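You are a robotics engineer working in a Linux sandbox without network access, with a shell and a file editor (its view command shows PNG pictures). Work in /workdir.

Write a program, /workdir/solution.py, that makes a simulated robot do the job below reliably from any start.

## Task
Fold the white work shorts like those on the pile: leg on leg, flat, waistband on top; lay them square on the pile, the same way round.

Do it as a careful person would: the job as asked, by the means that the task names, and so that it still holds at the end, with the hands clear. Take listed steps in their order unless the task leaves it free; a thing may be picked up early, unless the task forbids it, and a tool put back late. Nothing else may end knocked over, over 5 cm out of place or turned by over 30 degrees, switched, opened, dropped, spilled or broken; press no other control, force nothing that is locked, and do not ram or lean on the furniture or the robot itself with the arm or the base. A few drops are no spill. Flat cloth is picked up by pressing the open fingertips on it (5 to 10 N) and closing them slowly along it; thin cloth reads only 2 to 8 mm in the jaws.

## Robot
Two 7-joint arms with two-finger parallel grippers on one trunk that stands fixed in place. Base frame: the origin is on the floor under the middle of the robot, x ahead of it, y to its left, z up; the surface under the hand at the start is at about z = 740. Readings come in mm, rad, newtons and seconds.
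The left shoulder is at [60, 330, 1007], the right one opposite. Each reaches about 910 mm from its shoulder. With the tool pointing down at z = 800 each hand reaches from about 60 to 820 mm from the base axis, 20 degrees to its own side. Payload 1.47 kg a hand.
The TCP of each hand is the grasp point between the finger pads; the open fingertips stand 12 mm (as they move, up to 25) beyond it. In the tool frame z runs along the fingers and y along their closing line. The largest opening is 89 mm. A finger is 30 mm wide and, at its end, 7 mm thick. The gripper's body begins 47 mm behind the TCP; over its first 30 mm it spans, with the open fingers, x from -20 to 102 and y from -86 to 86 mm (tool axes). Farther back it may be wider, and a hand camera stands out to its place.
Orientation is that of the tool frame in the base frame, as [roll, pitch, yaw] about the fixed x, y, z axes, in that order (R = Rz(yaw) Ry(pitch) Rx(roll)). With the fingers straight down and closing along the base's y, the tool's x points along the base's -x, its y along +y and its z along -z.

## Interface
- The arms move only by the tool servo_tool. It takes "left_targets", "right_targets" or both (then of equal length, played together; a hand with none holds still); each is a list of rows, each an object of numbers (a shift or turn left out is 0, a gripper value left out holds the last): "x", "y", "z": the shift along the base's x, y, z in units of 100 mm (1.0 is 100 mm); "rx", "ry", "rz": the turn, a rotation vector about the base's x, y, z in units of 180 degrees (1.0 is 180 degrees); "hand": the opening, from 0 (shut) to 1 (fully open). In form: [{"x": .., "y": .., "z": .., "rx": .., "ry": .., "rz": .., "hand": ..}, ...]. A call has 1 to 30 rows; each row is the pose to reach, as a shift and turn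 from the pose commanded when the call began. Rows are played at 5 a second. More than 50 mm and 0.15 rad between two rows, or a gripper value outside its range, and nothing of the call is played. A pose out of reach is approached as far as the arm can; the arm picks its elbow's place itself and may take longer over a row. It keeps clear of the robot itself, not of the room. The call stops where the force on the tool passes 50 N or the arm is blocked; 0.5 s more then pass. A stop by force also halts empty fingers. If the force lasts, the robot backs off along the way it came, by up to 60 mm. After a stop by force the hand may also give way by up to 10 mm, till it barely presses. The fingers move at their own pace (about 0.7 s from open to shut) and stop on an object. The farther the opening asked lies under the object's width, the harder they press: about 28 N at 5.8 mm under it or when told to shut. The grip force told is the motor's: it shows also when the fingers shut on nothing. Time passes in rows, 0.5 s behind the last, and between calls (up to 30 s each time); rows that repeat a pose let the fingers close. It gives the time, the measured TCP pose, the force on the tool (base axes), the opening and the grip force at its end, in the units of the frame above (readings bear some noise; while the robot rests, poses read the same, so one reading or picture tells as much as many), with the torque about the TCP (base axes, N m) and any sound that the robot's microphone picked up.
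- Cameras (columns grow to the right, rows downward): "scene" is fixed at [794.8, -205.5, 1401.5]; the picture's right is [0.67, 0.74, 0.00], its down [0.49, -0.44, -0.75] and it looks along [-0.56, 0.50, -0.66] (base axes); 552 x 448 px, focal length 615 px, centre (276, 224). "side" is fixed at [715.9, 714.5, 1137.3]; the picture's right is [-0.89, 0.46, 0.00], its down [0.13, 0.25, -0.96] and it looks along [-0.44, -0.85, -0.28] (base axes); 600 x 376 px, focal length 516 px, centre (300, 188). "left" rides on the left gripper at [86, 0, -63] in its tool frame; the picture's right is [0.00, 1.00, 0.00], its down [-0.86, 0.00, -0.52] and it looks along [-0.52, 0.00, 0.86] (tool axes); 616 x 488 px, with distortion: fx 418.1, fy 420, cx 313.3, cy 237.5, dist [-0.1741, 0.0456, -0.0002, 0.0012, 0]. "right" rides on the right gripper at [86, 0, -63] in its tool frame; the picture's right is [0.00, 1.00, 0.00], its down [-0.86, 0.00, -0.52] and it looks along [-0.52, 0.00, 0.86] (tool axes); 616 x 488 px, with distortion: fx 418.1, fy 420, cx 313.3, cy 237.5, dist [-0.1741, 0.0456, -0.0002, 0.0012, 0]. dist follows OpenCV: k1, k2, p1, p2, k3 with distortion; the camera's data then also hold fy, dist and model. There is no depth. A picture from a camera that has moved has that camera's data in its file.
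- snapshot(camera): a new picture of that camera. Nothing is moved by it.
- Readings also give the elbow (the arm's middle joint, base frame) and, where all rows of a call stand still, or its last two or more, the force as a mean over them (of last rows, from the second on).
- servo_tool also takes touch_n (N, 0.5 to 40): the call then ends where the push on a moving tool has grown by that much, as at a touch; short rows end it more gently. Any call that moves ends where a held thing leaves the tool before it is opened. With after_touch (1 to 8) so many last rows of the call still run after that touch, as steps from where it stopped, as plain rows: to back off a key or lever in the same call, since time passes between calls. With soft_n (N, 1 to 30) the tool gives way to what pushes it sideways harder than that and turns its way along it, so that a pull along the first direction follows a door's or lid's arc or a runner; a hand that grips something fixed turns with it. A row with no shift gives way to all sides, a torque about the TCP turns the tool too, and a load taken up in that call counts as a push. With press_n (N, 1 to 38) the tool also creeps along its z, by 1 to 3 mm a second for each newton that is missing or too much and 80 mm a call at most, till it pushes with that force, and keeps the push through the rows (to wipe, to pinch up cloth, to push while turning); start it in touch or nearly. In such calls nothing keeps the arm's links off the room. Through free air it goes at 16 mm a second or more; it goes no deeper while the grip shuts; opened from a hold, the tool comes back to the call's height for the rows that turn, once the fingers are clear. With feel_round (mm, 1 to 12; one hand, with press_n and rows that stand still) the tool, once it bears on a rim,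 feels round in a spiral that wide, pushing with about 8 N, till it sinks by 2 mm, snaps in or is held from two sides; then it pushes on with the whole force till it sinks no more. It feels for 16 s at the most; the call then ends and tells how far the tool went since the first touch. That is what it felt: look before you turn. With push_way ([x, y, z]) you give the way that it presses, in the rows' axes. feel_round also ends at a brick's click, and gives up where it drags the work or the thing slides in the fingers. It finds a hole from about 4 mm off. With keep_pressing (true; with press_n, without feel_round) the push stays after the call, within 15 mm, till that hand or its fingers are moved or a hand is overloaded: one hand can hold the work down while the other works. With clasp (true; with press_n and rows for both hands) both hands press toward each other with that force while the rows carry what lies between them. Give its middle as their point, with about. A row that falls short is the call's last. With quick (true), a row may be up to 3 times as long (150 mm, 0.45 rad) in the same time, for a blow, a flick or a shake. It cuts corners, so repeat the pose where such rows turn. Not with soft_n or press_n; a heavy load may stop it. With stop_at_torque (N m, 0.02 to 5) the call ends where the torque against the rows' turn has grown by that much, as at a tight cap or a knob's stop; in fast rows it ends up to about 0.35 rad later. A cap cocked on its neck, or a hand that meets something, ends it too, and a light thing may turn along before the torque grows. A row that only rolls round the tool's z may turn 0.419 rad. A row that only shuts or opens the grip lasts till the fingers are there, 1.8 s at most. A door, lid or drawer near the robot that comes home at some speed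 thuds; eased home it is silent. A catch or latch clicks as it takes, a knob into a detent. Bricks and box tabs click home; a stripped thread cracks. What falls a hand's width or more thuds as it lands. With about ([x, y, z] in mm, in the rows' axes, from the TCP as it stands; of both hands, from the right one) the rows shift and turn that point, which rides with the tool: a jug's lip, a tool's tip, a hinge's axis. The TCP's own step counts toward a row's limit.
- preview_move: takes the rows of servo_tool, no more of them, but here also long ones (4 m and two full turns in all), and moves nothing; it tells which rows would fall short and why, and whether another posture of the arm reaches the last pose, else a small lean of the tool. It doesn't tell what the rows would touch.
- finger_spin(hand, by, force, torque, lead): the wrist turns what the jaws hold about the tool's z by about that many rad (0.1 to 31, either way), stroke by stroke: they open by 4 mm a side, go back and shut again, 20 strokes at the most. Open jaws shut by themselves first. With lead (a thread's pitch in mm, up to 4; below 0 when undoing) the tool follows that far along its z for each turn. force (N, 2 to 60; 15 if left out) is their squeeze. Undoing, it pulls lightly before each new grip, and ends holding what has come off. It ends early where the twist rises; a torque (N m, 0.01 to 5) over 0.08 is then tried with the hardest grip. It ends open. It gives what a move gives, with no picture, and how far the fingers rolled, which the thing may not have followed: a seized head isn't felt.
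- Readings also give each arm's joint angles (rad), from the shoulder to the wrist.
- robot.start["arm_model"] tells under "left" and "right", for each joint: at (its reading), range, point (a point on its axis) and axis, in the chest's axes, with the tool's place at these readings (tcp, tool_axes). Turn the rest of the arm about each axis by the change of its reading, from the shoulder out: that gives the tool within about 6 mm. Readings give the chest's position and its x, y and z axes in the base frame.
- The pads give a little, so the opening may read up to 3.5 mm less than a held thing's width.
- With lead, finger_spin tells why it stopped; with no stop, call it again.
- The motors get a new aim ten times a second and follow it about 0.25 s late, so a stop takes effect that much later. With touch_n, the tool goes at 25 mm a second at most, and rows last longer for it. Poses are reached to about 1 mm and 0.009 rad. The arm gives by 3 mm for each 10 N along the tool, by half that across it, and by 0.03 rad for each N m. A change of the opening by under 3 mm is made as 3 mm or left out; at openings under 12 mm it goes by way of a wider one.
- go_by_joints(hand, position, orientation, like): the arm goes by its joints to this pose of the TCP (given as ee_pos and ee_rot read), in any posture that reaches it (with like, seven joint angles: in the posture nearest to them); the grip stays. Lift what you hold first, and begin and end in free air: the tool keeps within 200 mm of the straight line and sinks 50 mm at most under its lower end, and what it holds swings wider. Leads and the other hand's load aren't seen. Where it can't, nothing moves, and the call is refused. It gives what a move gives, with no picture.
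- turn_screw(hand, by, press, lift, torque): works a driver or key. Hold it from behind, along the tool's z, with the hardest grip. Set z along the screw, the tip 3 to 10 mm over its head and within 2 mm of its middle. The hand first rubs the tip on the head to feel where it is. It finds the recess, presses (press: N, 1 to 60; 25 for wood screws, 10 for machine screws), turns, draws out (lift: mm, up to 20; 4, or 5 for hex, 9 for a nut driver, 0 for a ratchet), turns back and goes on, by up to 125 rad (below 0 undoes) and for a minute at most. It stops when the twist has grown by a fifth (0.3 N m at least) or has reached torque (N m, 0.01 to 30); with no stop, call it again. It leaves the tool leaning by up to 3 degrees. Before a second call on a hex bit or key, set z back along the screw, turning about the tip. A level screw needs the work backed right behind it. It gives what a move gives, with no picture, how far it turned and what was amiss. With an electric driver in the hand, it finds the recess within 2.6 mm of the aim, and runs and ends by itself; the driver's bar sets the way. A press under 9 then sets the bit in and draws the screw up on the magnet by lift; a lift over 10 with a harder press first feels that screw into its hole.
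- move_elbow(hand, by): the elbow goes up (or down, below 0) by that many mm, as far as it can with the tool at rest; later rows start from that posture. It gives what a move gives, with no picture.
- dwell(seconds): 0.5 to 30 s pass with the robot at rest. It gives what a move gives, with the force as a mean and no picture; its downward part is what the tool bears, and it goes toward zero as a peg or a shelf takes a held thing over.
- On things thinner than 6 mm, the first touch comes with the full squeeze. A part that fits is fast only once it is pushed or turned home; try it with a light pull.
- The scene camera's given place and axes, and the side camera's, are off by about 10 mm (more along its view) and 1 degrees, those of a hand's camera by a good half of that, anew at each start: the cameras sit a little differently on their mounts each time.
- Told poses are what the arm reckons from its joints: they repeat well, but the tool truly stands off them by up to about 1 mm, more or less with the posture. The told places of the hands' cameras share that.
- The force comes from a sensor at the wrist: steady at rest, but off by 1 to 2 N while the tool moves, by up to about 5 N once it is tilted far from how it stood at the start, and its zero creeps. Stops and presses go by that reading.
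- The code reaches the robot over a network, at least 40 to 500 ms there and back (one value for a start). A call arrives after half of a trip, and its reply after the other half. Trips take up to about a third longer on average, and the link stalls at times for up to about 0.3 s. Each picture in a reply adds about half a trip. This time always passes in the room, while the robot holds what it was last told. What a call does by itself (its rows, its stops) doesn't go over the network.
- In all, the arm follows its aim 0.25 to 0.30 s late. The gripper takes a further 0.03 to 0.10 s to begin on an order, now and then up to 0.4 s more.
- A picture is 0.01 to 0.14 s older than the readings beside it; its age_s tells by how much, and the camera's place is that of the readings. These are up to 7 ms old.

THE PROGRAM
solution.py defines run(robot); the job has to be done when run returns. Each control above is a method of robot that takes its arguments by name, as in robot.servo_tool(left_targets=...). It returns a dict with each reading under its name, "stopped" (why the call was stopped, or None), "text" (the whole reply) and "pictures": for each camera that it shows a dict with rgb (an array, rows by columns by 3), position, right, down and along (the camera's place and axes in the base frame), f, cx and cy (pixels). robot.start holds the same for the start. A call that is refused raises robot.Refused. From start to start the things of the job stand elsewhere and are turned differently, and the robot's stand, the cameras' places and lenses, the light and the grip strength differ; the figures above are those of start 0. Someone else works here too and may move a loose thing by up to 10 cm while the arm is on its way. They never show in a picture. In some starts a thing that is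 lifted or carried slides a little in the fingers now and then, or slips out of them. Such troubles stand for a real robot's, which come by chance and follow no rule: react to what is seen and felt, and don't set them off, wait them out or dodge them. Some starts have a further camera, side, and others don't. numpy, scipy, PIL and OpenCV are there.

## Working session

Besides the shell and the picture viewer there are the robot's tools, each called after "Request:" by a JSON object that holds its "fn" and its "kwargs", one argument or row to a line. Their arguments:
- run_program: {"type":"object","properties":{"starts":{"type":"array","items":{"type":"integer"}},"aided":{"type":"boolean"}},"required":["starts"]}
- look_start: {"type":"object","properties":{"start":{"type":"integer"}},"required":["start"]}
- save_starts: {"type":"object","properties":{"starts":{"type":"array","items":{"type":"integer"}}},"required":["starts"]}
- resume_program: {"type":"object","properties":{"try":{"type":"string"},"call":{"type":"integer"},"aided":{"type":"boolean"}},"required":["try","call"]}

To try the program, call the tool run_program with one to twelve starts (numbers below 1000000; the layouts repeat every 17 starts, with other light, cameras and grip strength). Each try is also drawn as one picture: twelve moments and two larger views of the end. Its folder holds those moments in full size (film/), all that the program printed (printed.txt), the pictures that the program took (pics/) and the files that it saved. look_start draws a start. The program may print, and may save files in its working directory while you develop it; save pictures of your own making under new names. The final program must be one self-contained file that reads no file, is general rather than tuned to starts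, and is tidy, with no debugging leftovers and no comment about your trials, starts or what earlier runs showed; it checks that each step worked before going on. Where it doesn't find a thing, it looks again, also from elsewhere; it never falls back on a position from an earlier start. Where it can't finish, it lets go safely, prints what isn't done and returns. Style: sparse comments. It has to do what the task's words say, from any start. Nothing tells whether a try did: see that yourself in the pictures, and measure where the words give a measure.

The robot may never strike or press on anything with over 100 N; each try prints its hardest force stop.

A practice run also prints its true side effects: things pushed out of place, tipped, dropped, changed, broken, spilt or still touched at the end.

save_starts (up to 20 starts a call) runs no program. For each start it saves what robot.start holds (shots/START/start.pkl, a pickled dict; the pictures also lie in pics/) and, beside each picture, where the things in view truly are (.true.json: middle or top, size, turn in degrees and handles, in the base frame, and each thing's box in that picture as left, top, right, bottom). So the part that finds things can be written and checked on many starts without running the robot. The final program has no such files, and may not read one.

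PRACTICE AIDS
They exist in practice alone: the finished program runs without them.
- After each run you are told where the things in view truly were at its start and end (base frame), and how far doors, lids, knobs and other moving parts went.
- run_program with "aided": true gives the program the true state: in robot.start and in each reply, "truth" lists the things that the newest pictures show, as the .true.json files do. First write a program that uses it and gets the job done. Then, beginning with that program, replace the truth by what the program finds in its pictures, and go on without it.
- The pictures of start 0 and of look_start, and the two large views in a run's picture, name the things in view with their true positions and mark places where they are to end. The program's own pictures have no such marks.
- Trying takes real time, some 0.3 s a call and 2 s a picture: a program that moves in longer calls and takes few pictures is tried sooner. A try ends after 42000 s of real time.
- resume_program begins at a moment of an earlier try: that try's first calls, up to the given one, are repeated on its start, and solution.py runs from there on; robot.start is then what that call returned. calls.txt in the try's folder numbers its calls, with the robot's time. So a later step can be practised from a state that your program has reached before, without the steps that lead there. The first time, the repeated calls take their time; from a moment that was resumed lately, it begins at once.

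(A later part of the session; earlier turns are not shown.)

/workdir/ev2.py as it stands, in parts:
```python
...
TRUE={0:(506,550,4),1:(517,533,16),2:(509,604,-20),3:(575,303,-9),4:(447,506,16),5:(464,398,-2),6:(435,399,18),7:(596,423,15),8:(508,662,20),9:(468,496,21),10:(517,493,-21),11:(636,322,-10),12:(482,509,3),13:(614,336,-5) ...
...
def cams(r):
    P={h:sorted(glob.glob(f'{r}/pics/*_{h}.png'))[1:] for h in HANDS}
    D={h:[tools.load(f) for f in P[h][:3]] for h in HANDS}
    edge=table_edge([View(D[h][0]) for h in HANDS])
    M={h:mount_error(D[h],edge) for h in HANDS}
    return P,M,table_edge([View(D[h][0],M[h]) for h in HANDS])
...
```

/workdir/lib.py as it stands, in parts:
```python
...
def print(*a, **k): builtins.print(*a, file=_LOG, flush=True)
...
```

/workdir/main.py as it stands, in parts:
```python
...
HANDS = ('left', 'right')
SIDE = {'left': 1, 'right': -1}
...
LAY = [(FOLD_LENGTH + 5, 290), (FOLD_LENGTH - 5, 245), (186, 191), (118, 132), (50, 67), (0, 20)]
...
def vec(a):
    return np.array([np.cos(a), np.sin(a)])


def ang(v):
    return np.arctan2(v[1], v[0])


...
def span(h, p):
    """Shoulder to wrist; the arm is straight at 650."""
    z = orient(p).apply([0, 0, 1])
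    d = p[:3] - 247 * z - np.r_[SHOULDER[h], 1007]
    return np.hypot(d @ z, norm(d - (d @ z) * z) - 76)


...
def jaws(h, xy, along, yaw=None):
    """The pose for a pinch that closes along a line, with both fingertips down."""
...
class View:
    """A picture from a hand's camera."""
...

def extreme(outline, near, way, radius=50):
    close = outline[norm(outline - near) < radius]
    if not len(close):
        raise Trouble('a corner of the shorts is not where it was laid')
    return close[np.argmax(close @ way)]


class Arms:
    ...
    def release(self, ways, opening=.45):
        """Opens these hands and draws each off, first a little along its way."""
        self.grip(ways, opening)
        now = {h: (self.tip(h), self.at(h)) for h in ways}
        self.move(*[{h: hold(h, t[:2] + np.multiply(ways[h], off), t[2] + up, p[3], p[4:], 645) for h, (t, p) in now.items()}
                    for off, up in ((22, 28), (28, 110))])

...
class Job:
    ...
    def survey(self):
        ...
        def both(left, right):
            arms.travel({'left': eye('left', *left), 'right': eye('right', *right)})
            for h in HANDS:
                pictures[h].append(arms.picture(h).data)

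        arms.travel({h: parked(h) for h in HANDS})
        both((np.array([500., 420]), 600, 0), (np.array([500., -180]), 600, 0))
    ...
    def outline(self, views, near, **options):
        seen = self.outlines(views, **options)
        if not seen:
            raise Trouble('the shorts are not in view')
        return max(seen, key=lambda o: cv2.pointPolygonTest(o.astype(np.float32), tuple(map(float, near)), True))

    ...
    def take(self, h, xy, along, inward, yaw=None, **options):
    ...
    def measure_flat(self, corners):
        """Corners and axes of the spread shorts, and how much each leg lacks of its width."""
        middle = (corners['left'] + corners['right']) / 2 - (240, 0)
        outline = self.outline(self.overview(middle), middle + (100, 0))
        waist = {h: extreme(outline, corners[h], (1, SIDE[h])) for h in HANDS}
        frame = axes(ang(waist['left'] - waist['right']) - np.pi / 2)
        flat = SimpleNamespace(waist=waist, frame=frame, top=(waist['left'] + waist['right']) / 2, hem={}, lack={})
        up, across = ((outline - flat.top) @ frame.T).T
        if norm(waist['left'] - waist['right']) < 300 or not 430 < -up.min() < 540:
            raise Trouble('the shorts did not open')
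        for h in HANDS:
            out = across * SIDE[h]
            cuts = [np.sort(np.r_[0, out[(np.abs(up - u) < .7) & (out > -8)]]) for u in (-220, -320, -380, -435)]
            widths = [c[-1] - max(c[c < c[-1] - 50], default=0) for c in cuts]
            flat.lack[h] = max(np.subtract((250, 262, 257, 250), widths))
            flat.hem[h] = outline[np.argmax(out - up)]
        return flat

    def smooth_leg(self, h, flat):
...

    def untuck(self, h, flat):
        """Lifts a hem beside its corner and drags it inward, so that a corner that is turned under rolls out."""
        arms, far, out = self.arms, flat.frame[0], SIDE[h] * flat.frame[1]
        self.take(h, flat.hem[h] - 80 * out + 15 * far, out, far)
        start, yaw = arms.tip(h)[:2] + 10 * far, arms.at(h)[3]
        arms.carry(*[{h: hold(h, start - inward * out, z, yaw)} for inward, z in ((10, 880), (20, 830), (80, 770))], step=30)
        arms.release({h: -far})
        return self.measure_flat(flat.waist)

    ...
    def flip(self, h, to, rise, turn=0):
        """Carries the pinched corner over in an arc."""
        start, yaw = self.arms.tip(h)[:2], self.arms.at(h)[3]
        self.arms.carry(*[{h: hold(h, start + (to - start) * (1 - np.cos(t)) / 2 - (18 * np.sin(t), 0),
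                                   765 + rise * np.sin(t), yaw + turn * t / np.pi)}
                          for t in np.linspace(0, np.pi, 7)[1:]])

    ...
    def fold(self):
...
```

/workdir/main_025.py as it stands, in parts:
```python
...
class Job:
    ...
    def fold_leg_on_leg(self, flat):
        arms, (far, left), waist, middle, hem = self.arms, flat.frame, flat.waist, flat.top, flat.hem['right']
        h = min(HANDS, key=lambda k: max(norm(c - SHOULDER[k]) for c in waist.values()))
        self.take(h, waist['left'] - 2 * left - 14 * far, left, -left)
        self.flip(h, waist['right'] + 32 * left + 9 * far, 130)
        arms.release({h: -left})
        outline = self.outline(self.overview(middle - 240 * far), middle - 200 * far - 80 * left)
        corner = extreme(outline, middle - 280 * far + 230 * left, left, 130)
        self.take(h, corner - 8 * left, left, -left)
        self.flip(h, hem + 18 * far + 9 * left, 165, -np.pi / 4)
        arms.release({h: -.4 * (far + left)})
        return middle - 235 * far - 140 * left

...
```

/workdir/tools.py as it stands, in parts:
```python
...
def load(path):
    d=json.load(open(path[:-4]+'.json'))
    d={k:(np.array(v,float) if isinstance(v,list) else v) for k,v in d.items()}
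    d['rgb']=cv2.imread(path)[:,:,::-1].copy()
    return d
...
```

```bash
cd /workdir; python3 - <<'E'
import cv2,numpy as np,glob,json,tools
F=sorted(glob.glob('runs/027_start217/pics/*_right.png'),key=lambda f:int(f.split('/')[-1].split('_')[0]))
F=[f for f in F if tools.load(f)['position'][0]<520 and tools.load(f)['position'][2]>1280]
print(F)
ims=[cv2.imread(f)[:330,60:560].copy() for f in F]
for im,k in zip(ims,F): cv2.putText(im,k[-13:],(5,320),0,.7,(255,0,255),2)
while len(ims)%4: ims.append(ims[0]*0)
cv2.imwrite('pics/s2.png',np.vstack([np.hstack(ims[i:i+4]) for i in range(0,len(ims),4)]))
E
grep -c . runs/027_start217/calls.txt; grep -n snapshot runs/027_start217/calls.txt | cut -d: -f2 | tr '\n' ';'
```

```text
['runs/027_start217/pics/082_right.png', 'runs/027_start217/pics/099_right.png', 'runs/027_start217/pics/115_right.png', 'runs/027_start217/pics/131_right.png', 'runs/027_start217/pics/145_right.png', 'runs/027_start217/pics/173_right.png', 'runs/027_start217/pics/188_right.png', 'runs/027_start217/pics/203_right.png', 'runs/027_start217/pics/219_right.png', 'runs/027_start217/pics/232_right.png', 'runs/027_start217/pics/258_right.png', 'runs/027_start217/pics/273_right.png', 'runs/027_start217/pics/288_right.png', 'runs/027_start217/pics/303_right.png', 'runs/027_start217/pics/316_right.png']
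294
7 12.2 s snapshot;8 12.3 s snapshot;12 18.3 s snapshot;13 18.4 s snapshot;17 25.4 s snapshot;18 25.5 s snapshot;22 31.4 s snapshot;25 36.9 s snapshot;28 39.8 s snapshot;30 41.4 s snapshot;33 45.6 s snapshot;36 48.9 s snapshot;47 73.5 s snapshot;61 108.3 s snapshot;64 112.7 s snapshot;75 129.0 s snapshot;78 132.0 s snapshot;89 149.8 s snapshot;92 152.7 s snapshot;103 170.0 s snapshot;106 172.9 s snapshot;111 181.8 s snapshot;115 189.2 s snapshot;118 192.2 s snapshot;139 236.1 s snapshot;142 239.0 s snapshot;153 255.2 s snapshot;156 258.1 s snapshot;167 279.9 s snapshot;170 283.0 s snapshot;181 299.8 s snapshot;184 302.8 s snapshot;189 310.3 s snapshot;193 316.2 s snapshot;196 319.2 s snapshot;217 363.5 s snapshot;220 366.5 s snapshot;231 382.8 s snapshot;234 385.6 s snapshot;245 403.8 s snapshot;248 406.8 s snapshot;259 423.3 s snapshot;262 426.3 s snapshot;267 433.7 s snapshot;271 439.5 s snapshot;274 443.9 s snapshot;
```

View /workdir/pics/s2.png

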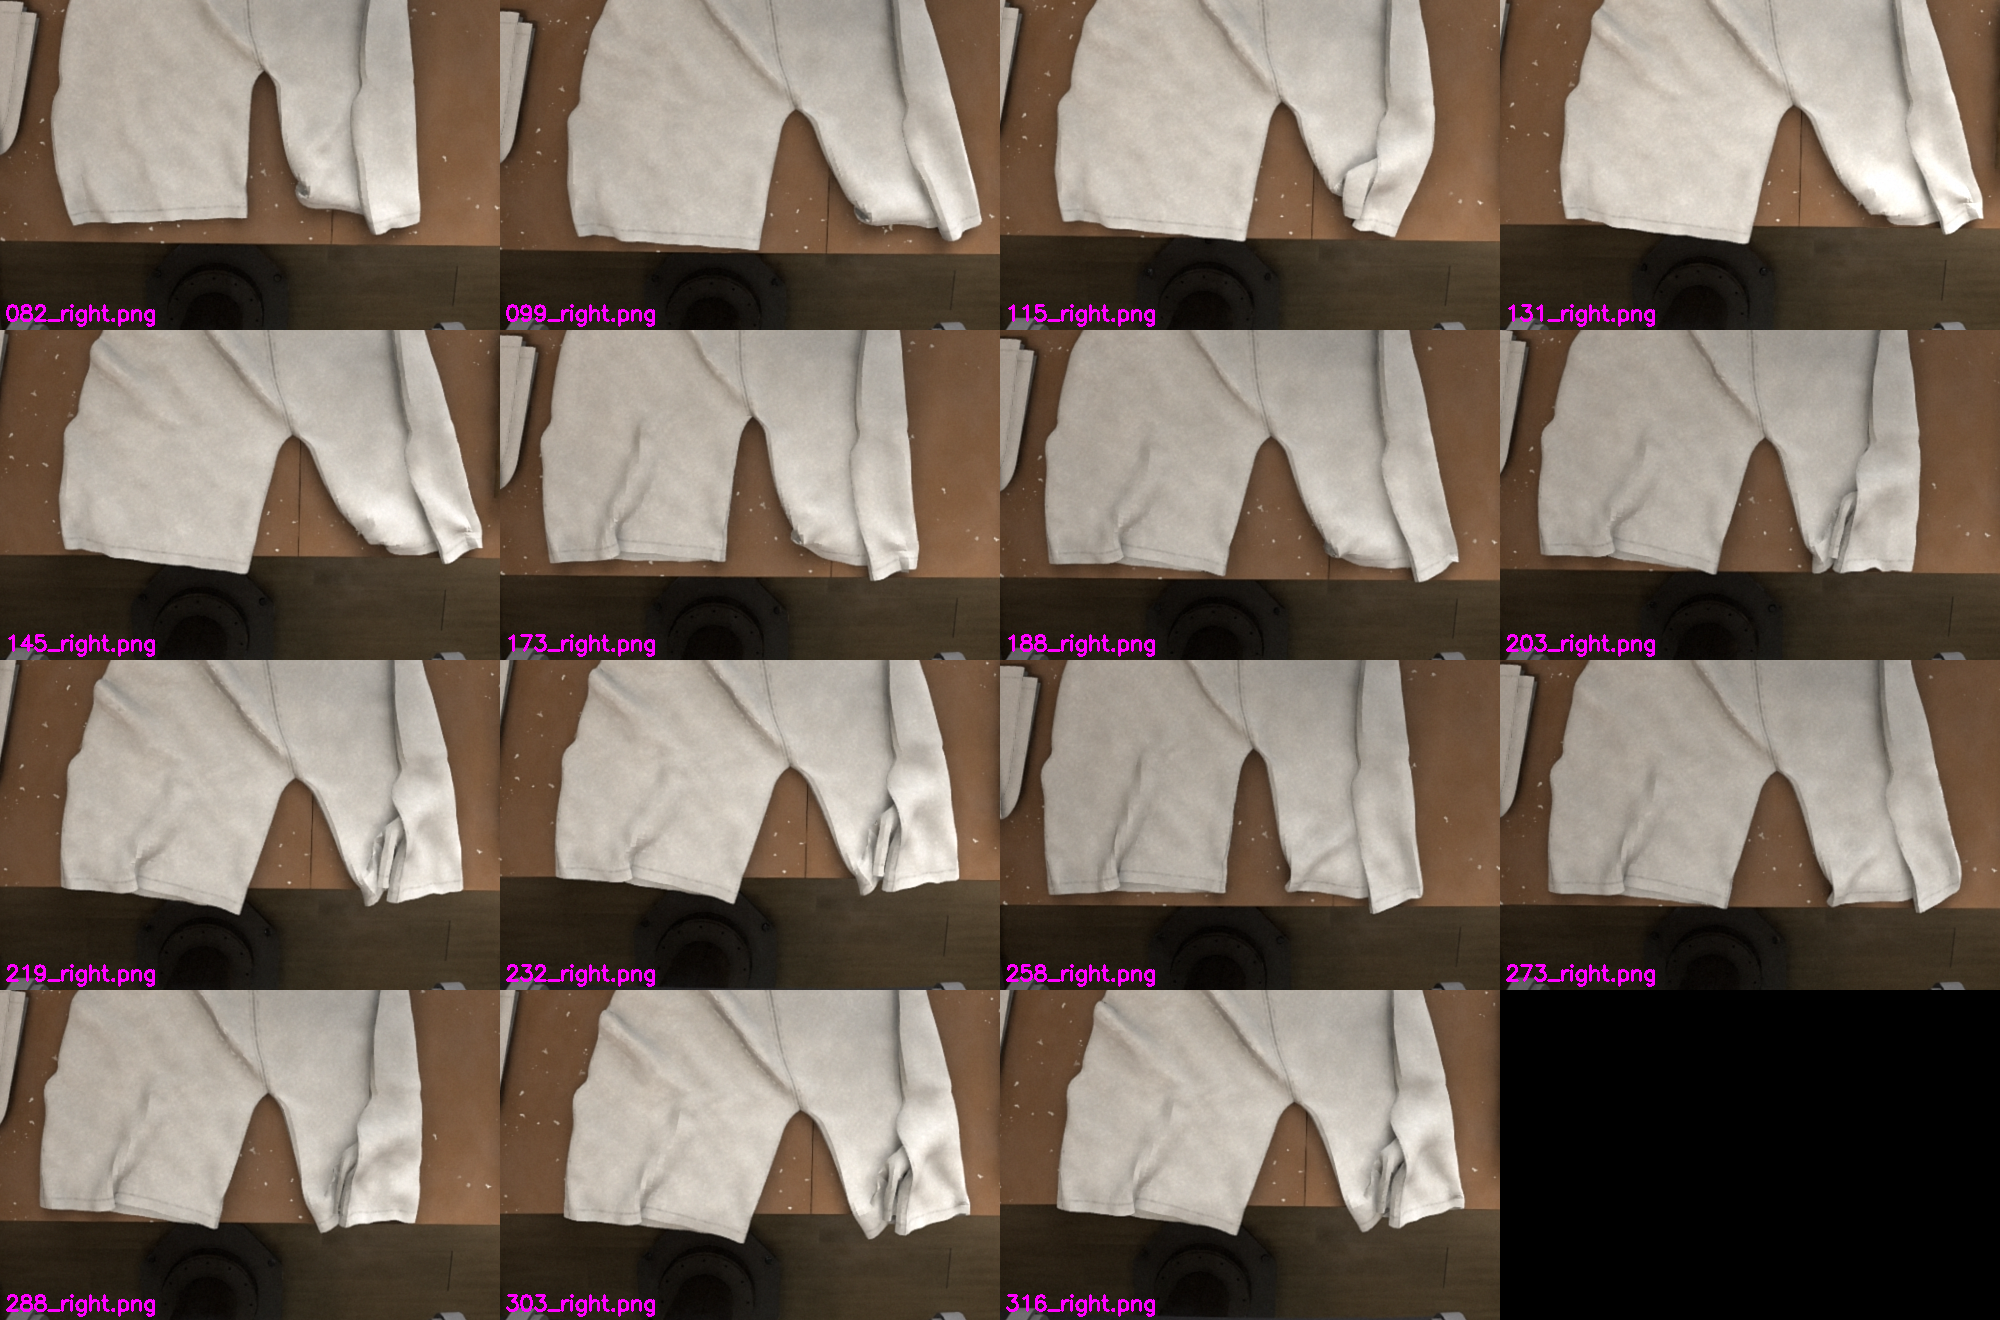

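```bash
cd /workdir && python3 - <<'E'
import glob,ast,numpy as np,re
n=0
for d in sorted(glob.glob('runs/01[0-4]_start*'))+['runs/027_start217']:
    try: L=open(d+'/log.txt').read().split('\n')
    except: continue
    t=None; out=[]
    for i,l in enumerate(L):
        if l.startswith('snap measure_flat') and 'own_corners' in l: t=ast.literal_eval(l[l.index('{'):])
        if l.startswith('= lay_flat'): out.append('| LAY'); n+=1
        if l.startswith('= untuck'): out.append('(untucked)')
        if l.startswith('= measure_flat') and t and t.get('own_corners') and 'lack' in l:
            m=re.search(r'hem: \{left: \[([^\]]*)\], right: \[([^\]]*)\]\}, lack: \{left: ([-\d.]+), right: ([-\d.]+)',l)
            if not m: continue
            c=np.array(t['own_corners'][:2]); c=c[np.argsort(-c[:,1])]; s=[]
            for j,h in enumerate('LR'):
                hem=np.array(eval(m.group(1+j))); lack=float(m.group(3+j))
                s.append(f'{h}{lack:.0f}'+(f'[in {(hem[1]-c[j,1])*(1-2*j):.0f} low {hem[0]-c[j,0]:.0f} z{c[j,2]:.0f}]' if lack>22 else ''))
            out.append(' '.join(s)+';')
    s=' '.join(out)
    if '[in' in s: print(d[5:],s)
print(n,'lays')
E
for r in runs/025_start*; do echo -n "$r "; python3 - $r <<'E'
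import sys,glob,json,numpy as np,tools
r=sys.argv[1]
F=sorted(glob.glob(r+'/pics/*_left.json')+glob.glob(r+'/pics/*_right.json'),key=lambda f:int(f.split('/')[-1].split('_')[0]))
z=[(f.split('_')[-1][0],round(tools.load(f[:-5]+'.png')['position'][2],-1)) for f in F[8:]]
print(' '.join(f'{a}{int(b)-740}' for a,b in z))
E
done
```

```text
010_start20 | LAY L7 R32[in 15 low -1 z745]; L11 R-7;
010_start22 | LAY L-5 R69[in 78 low 6 z748]; L58[in 8 low 3 z756] R51[in 67 low 19 z752];
010_start25 | LAY L4 R110[in 9 low 3 z755]; L3 R10;
011_start29 | LAY L-4 R24[in 23 low -2 z742]; L-1 R7;
011_start31 | LAY L9 R8; L7 R7; | LAY L250[in 13 low -16 z741] R176[in 19 low -5 z743];
011_start43 | LAY L-2 R-6; L-2 R-14; | LAY L27[in 11 low 1 z746] R26[in 7 low -1 z750]; L2 R26[in 5 low -0 z750]; L3 R9;
011_start45 | LAY L34[in 231 low 44 z677] R231[in -142 low -505 z742];
012_start35 | LAY L-4 R38[in 13 low -4 z741]; L-5 R21;
012_start36 | LAY L95[in 31 low -8 z742] R130[in 43 low 17 z750];
012_start54 | LAY L130[in 16 low -2 z743] R10; L-4 R8; L-3 R0;
012_start62 | LAY L-3 R34[in 6 low -18 z743]; L-9 R48[in 19 low -18 z744]; | LAY L4 R14; L6 R2;
013_start0 | LAY L3 R61[in 19 low -21 z741]; L6 R44[in 14 low -28 z742]; | LAY L-4 R7;
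013_start10 | LAY L250[in 268 low 185 z724] R104[in -87 low -373 z747]; | LAY L11 R6;
013_start4 | LAY L-4 R186[in 39 low 4 z765];
013_start5 | LAY L55[in 7 low -3 z756] R250[in 87 low -40 z748];
013_start6 | LAY L104[in 7 low -3 z746] R6; L2 R0;
013_start7 | LAY L27[in 13 low -12 z747] R39[in 17 low -23 z742]; L-10 R41[in 17 low -23 z742]; L49[in 9 low -6 z752] R30[in 25 low -31 z741]; | LAY L9 R-2;
013_start8 | LAY L19 R70[in 16 low -39 z741]; L100[in 3 low -2 z756] R65[in 12 low -43 z742];
013_start9 | LAY L29[in 17 low -5 z748] R1; L4 R5;
014_start0 | LAY L7 R52[in 45 low -31 z741]; | LAY L76[in 8 low 3 z745] R68[in 38 low -38 z741]; L-10 R69[in 43 low -32 z741]; | LAY L7 R55[in 41 low -49 z741]; | LAY L144[in 3 low -4 z746] R56[in 37 low -55 z741]; L-14 R56[in 37 low -55 z741]; | LAY L27[in 5 low -1 z749] R28[in 25 low -34 z744]; L1 R28[in 25 low -33 z744]; L123[in 3 low 1 z751] R30[in 17 low -34 z742]; L145[in 5 low 1 z751] R118[in 11 low -46 z741]; (untucked)
014_start3 | LAY L-1 R198[in 15 low 3 z756]; L-1 R-8;
014_start36 | LAY L10 R23[in 20 low -10 z742]; L11 R11;
014_start7 | LAY L-10 R37[in 14 low 4 z741]; L-5 R7;
014_start8 | LAY L82[in 11 low -3 z751] R2; L-13 R3;
027_start217 L2 R85[in 68 low 13 z759]; L71[in 4 low -0 z755] R74[in 56 low 20 z755]; L93[in 5 low -0 z755] R169[in 64 low -14 z758]; (untucked) L131[in 5 low -0 z755] R83[in 60 low 23 z755]; | LAY L-0 R76[in 63 low 14 z757]; L-1 R65[in 60 low 28 z755]; L-1 R106[in 106 low 0 z768]; (untucked) | LAY L-0 R71[in 70 low 21 z756]; L12 R64[in 59 low 30 z754]; L7 R98[in 103 low 4 z772]; (untucked)
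67 lays
runs/025_start204 l520 l520 l290 l290 l290 r450 l560 l560 l560 l560 l560 l560 r560 r560 l520 l560
runs/025_start205 l520 l520 l290 l290 l290 r450 l560 l560 l560 l560 l560 l560 l560 l560 l600 l560 l560 l560 l560 l560 l560 r560 r560 l520 l520 l560 l520
runs/025_start208 l520 l520 l290 l290 l290 l290 r450 l560 l560 l560 l560 l560 l560 r560 r560 l520 l560
runs/025_start210 l520 l520 l290 l290 l290 r450 l560 l560 l560 l560 r560 r560 r560 r560 l520 l560
runs/025_start211 l520 l520 l290 l290 l290 l290 r450 l560 l560 l560 l560 l560 l560 r560 r560 l520 l520 l560 l520
runs/025_start212 l520 l520 l290 l290 l290 r450 l560 l560 l560 l560 l560 l560 l560 l560 l520 l520 l560 l520
runs/025_start213 l520 l520 l290 l290 l290 r450 r450 l560 l560 l560 l560 l560 l560 r560 r560 l520 l560
runs/025_start214 l520 l520 l290 l290 l290 r450 l560 l560 l560 l560 r560 r560 l520 l560
runs/025_start215 l520 l520 l290 l290 l290 r450 r560 r560 r560 r560 r560 r560 r560 r560 l520 l560
runs/025_start216 l520 l520 l290 l290 l290 r450 l560 l560 l560 l560 l560 l560 r560 r560 l520 l560
runs/025_start217 l520 l520 l290 l290 l290 l290 r450 r560 r560 l600 r560 r560 r560 r560 r560 r560 l600 r560 r560 r560 r560 l600 r560 r560 l600 r560 r560 l600 r560 r560 r560 r560 l600 r560 r560 r560 r560 l600 r560 r560 l600 r560 r560 l600 r560 r560 r560 r560
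runs/025_start220 l520 l520 l290 l290 l290 l290 r450 l560 l560 l560 l560 l560 l560 l520 l520 l560 l520
```

```bash
cd /workdir && cp main_025.py main.py && python3 - <<'E'
s=open('main.py').read()
def rep(a,b):
    global s
    assert s.count(a)==1,(s.count(a),a)
    s=s.replace(a,b)
rep('''        self.take(h, waist['left'] - 2 * left - 14 * far, left, -left)
        self.flip(h, waist['right'] + 32 * left + 9 * far, 130)
''','''        # Where reach is short, the jaws turn so as to lean along the arm, and pinch a little nearer.
        spot = waist['left'] - 2 * left - 14 * far
        pinches = [(n * far, vec(ang(left) + a)) for n, a in ((0, 0), (0, .15), (0, .3), (9, .3), (18, .3))]
        nearer, along = min(pinches, key=lambda p: max(642, span(h, jaws(h, spot - p[0], p[1]))))
        self.take(h, spot - nearer, along, -left)
        self.flip(h, waist['right'] + 32 * left + 9 * far - nearer, 130)
''')
rep('''def extreme(outline, near, way, radius=50):
''','''def flap_corner(outline, hem, far, out):
    """Where a leg's side lies folded over, its corner sticks out under the hem, inward of the fold."""
    up, inward = ((outline - hem) @ np.c_[far, -out]).T
    i = np.argmin(np.where((inward < 110) & (up < 0), up, 0))
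    beside = up[np.abs(inward - inward[i] - 21) < 9].min(initial=np.inf)
    if inward[i] > 30 and up[i] < min(-4, beside - 7):
        return outline[i]


def extreme(outline, near, way, radius=50):
''')
rep('''        flat = SimpleNamespace(waist=waist, frame=frame, top=(waist['left'] + waist['right']) / 2, hem={}, lack={})
''','''        top = (waist['left'] + waist['right']) / 2
        flat = SimpleNamespace(waist=waist, frame=frame, top=top, hem={}, lack={}, flap={})
''')
rep('''        up, across = ((outline - flat.top) @ frame.T).T
''','''        up, across = ((outline - top) @ frame.T).T
''')
rep('''            flat.hem[h] = outline[np.argmax(out - up)]
''','''            flat.hem[h] = outline[np.argmax(out - up)]
            flat.flap[h] = flap_corner(outline, flat.hem[h], frame[0], SIDE[h] * frame[1])
''')
rep('''    def untuck(self, h, flat):
''','''    def open_flap(self, h, flat):
        """Turns the folded-over side of a leg back by its corner."""
        far, out = flat.frame[0], SIDE[h] * flat.frame[1]
        self.take(h, flat.flap[h] + 4 * out + 2 * far, out, far, opening=.45)
        self.flip(h, flat.top - 456 * far + 285 * out, 50)
        self.arms.release({h: out})
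        return self.measure_flat(flat.waist)

    def untuck(self, h, flat):
''')
rep('''        for h in HANDS:
            swung =''','''        for h in HANDS:
            if flat.lack[h] > 40 and flat.flap[h] is not None:
                flat = self.open_flap(h, flat)
            swung =''')
open('main.py','w').write(s)
E
cat > /tmp/flap.py <<'E'
import sys,glob; sys.path.insert(0,'/workdir'); sys.argv=sys.argv[:1]
from ld import *
from ev2 import cams, TRUE
from multiprocessing import Pool
def one(r):
    k=int(r.split('start')[-1]); P,M,edge=cams(f'runs/025_start{k}'); t=TRUE[k%17]; res=[]
    F=sorted(glob.glob(r+'/pics/*_left.png')+glob.glob(r+'/pics/*_right.png'),key=lambda f:int(f.split('/')[-1].split('_')[0]))
    V=[View(tools.load(f),M['left' if 'left' in f else 'right']) for f in F]; Z=[v.data['position'] for v in V]
    j=Job(SimpleNamespace(start={})); j.edge=edge; j.pile=np.array([t[0]-3,t[1],np.radians(t[2])])
    for i in range(len(V)-1):
        if abs(Z[i][2]-1300)<5 and abs(Z[i+1][2]-1300)<5 and 200<Z[i][0]-Z[i+1][0]<260:
            j.overview=lambda m:V[i:i+2]; mid=(Z[i]+Z[i+1])[:2]/2
            try:
                o=j.outline(V[i:i+2],mid); w={h:o[np.argmax(o@(1,.7*SIDE[h]))] for h in HANDS}
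                f=j.measure_flat(w)
            except Trouble: continue
            res.append((F[i+1][5:8]+'_'+str(k)+'/'+F[i+1][-13:-4],{h[0]:(round(f.lack[h]),None if f.flap[h] is None else (f.flap[h]-f.hem[h]).round().tolist()) for h in HANDS}))
    return res
with Pool(4) as p:
    for res in p.map(one,sorted(glob.glob('runs/025_start*'))+['runs/027_start217']):
        for x in res: print(*x)
E
timeout 560 python3 /tmp/flap.py
```

```text
025_204//078_left {'l': (16, None), 'r': (15, None)}
025_204//099_left {'l': (15, None), 'r': (-6, None)}
025_205//080_left {'l': (17, None), 'r': (144, None)}
025_205//101_left {'l': (15, None), 'r': (74, None)}
025_205//121_left {'l': (18, None), 'r': (135, [-4.0, 99.0])}
025_205//141_left {'l': (22, None), 'r': (43, None)}
025_205//153_left {'l': (21, None), 'r': (42, None)}
025_205//179_left {'l': (-8, None), 'r': (1, None)}
025_208//082_left {'l': (20, None), 'r': (0, None)}
025_208//102_left {'l': (18, None), 'r': (-6, None)}
025_210//080_left {'l': (15, None), 'r': (21, None)}
025_210//101_left {'l': (17, None), 'r': (-2, None)}
025_210/120_right {'l': (220, None), 'r': (99, None)}
025_211//081_left {'l': (-4, None), 'r': (0, None)}
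025_211//102_left {'l': (-5, None), 'r': (-8, None)}
025_212//079_left {'l': (10, None), 'r': (-1, None)}
025_212//100_left {'l': (13, None), 'r': (-11, None)}
025_212//116_left {'l': (179, None), 'r': (114, None)}
025_213//091_left {'l': (34, None), 'r': (12, None)}
025_213//107_left {'l': (-5, None), 'r': (12, None)}
025_214//078_left {'l': (-1, None), 'r': (-5, None)}
025_215/081_right {'l': (-4, None), 'r': (3, None)}
025_215/098_right {'l': (-5, None), 'r': (-10, None)}
025_215/115_right {'l': (250, None), 'r': (126, None)}
025_216//080_left {'l': (10, None), 'r': (7, None)}
025_216//101_left {'l': (10, None), 'r': (-9, None)}
025_217/080_right {'l': (0, None), 'r': (-5, None)}
025_217/101_right {'l': (0, None), 'r': (-5, None)}
025_217/130_right {'l': (-2, None), 'r': (1, None)}
025_217/146_right {'l': (-3, None), 'r': (-6, None)}
025_217/165_right {'l': (-3, None), 'r': (-6, None)}
025_217/192_right {'l': (12, None), 'r': (-2, None)}
025_217/211_right {'l': (12, None), 'r': (-2, None)}
025_217/302_right {'l': (5, None), 'r': (-6, None)}
025_217/320_right {'l': (4, None), 'r': (-7, None)}
025_217/352_right {'l': (-1, None), 'r': (-5, None)}
025_217/370_right {'l': (-1, None), 'r': (-6, None)}
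025_217/466_right {'l': (2, None), 'r': (-3, None)}
025_220//081_left {'l': (6, None), 'r': (2, None)}
027_217/082_right {'l': (2, None), 'r': (85, [-19.0, 64.0])}
027_217/099_right {'l': (71, None), 'r': (74, None)}
027_217/115_right {'l': (93, None), 'r': (169, None)}
027_217/131_right {'l': (131, None), 'r': (83, [-24.0, 48.0])}
027_217/145_right {'l': (117, None), 'r': (81, [-24.0, 50.0])}
027_217/173_right {'l': (0, None), 'r': (76, [-16.0, 57.0])}
027_217/188_right {'l': (-1, None), 'r': (65, [-29.0, 52.0])}
027_217/203_right {'l': (-1, None), 'r': (106, None)}
027_217/219_right {'l': (170, None), 'r': (96, None)}
027_217/232_right {'l': (165, None), 'r': (97, None)}
027_217/258_right {'l': (0, None), 'r': (71, [-25.0, 66.0])}
027_217/273_right {'l': (12, None), 'r': (64, [-32.0, 52.0])}
027_217/288_right {'l': (7, None), 'r': (98, None)}
027_217/303_right {'l': (186, None), 'r': (83, None)}
027_217/316_right {'l': (185, None), 'r': (141, None)}
```

```bash
cd /workdir; ls; wc -l main.py main_025.py solution.py; diff main_025.py main.py; cat mk.sh; cat restail.py; cat ctx217.txt; cat exp6.py; ls runs | tail -5
```

```text
__pycache__
b3.py
cal.py
cp.py
ctx.py
ctx.txt
ctx217.txt
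devtail.py
dry.py
dry2.py
dry3.py
ed13.py
ed14.py
el.py
el2.py
endview.py
ev.py
ev2.py
ev3.py
exp1.py
exp2.py
exp3.py
exp4.py
exp5.py
exp6.py
fin.py
fl.py
fp.py
frame.py
hf.py
hz.py
kin.py
ld.py
lib.py
log.txt
main.py
main_009.py
main_010.py
main_011.py
main_012.py
main_013.py
main_014.py
main_015.py
main_016.py
main_017.py
main_018_laidcorner.py
main_025.py
mk.sh
mont.py
off.py
pics
q1.py
q2.py
q3.py
q4.py
restail.py
runs
rw.py
sc.py
seq2.py
shots
show.py
so.py
so2.py
so3.py
solution.py
sq.py
sq.sh
stage.py
start0
t1.py
t2.py
tc.py
tc2.py
tc3.py
tc4.py
tc5.py
tc6.py
tc7.py
tc8.py
tools.py
vis.py
   991 main.py
   966 main_025.py
  1099 solution.py
  3056 total
320a321,329
> def flap_corner(outline, hem, far, out):
>     """Where a leg's side lies folded over, its corner sticks out under the hem, inward of the fold."""
>     up, inward = ((outline - hem) @ np.c_[far, -out]).T
>     i = np.argmin(np.where((inward < 110) & (up < 0), up, 0))
>     beside = up[np.abs(inward - inward[i] - 21) < 9].min(initial=np.inf)
>     if inward[i] > 30 and up[i] < min(-4, beside - 7):
>         return outline[i]
> 
> 
708,709c717,719
<         flat = SimpleNamespace(waist=waist, frame=frame, top=(waist['left'] + waist['right']) / 2, hem={}, lack={})
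<         up, across = ((outline - flat.top) @ frame.T).T
---
>         top = (waist['left'] + waist['right']) / 2
>         flat = SimpleNamespace(waist=waist, frame=frame, top=top, hem={}, lack={}, flap={})
>         up, across = ((outline - top) @ frame.T).T
717a728
>             flat.flap[h] = flap_corner(outline, flat.hem[h], frame[0], SIDE[h] * frame[1])
728a740,747
>     def open_flap(self, h, flat):
>         """Turns the folded-over side of a leg back by its corner."""
>         far, out = flat.frame[0], SIDE[h] * flat.frame[1]
>         self.take(h, flat.flap[h] + 4 * out + 2 * far, out, far, opening=.45)
>         self.flip(h, flat.top - 456 * far + 285 * out, 50)
>         self.arms.release({h: out})
>         return self.measure_flat(flat.waist)
> 
753a773,774
>             if flat.lack[h] > 40 and flat.flap[h] is not None:
>                 flat = self.open_flap(h, flat)
773,774c794,799
<         self.take(h, waist['left'] - 2 * left - 14 * far, left, -left)
<         self.flip(h, waist['right'] + 32 * left + 9 * far, 130)
---
>         # Where reach is short, the jaws turn so as to lean along the arm, and pinch a little nearer.
>         spot = waist['left'] - 2 * left - 14 * far
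>         pinches = [(n * far, vec(ang(left) + a)) for n, a in ((0, 0), (0, .15), (0, .3), (9, .3), (18, .3))]
>         nearer, along = min(pinches, key=lambda p: max(642, span(h, jaws(h, spot - p[0], p[1]))))
>         self.take(h, spot - nearer, along, -left)
>         self.flip(h, waist['right'] + 32 * left + 9 * far - nearer, 130)
#!/bin/bash
# mk.sh "{variants}" "{faults by layout}" : development build
cat main.py devtail.py > solution.py; echo "VARIANTS = ${1:-dict()}" >> solution.py; echo "INJECT = ${2:-dict()}" >> solution.py


def resumed(robot):
    k = min(CTX, key=lambda k: abs(CTX[k]['t'] - robot.start['time'])); c = CTX[k]
    job = Job(_Robot(robot)); job.edge, job.room, job.lifted = c['edge'], c['room'], True
    job.arms.mount = {h: np.array(m) for h, m in c['mount'].items()}
    job.pile = np.array(c['pile']); job.home = None if c['home'] is None else np.array(c['home'])
    return k, job, (np.array(c['inner']), np.array(c['outer']), c['jut'])
def spy(arms, tag):
    r = arms.robot.r.snapshot(camera='scene'); t = next((t for t in r.get('truth', []) if t['name'] == 'white work shorts'), {})
    s = arms.state
    builtins.print(tag, 't', s['time'], 'w', s['left_width'], s['right_width'], 'F', np.round(s['left_wrist_force'], 1).tolist(), np.round(s['right_wrist_force'], 1).tolist(),
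                   'lean', np.round(arms.at('right')[4:], 2).tolist(), 'gap', round(float(norm(arms.tip('left') - arms.tip('right')))), 'tipR', arms.tip('right').round().tolist(), t.get('own_corners'))
CTX = {217: {'t': 91.5, 'edge': 346.0, 'room': -449.71378556578605, 'mount': {'left': [4.615032351080573, -3.8270250822081007, 3.143390669043614, -2.963383741827592, -2.323908136739997, -2.0575540023773207], 'right': [4.343507540090804, 4.577212091901351, 7.675360796042346, 4.114460938900773, 2.76445679108486, -3.8142672938576045]}, 'pile': [610.9227498162688, 335.5298631051903, -0.09678840694316629], 'home': None, 'inner': [0, 0], 'outer': [0, 0], 'jut': 0}}
def run(robot):
    k, job, _ = resumed(robot); arms = job.arms
    builtins.print([arms.tip(h).round().tolist() for h in HANDS], robot.start['left_width'], robot.start['right_width'])
    real = job.lay_flat, job.retake_waist
    def rest(yaws):
        job.lay_flat, job.retake_waist = real
        x, y = job.place_to_spread(); near = max(250, x - 520)
        both = lambda x, z, half, lean=0: {h: hold(h, np.array([x, y + SIDE[h] * half]), z, yaws[h], (lean, 0), 622) for h in HANDS}
        half = (arms.tip('left') - arms.tip('right'))[1] / 2 - 3
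        arms.carry(both(near + 45, 1200, half, .1), both(x - 230, 980, half), both(x - 15, 765, half))
        arms.release({h: (1, .3 * SIDE[h]) for h in HANDS})
        return {h: np.array([x, y + SIDE[h] * (half + 10)]) for h in HANDS}
    job.lay_flat, job.retake_waist = rest, lambda: {h: arms.at(h)[3] for h in HANDS}
    for _ in range(4):
        trouble = tried(job.fold); builtins.print('fold', trouble, tried(job.let_go, job.put_pile_back), arms.state['time'])
        if not trouble: break
025_start216
025_start217
025_start220
026_start217
027_start217
```

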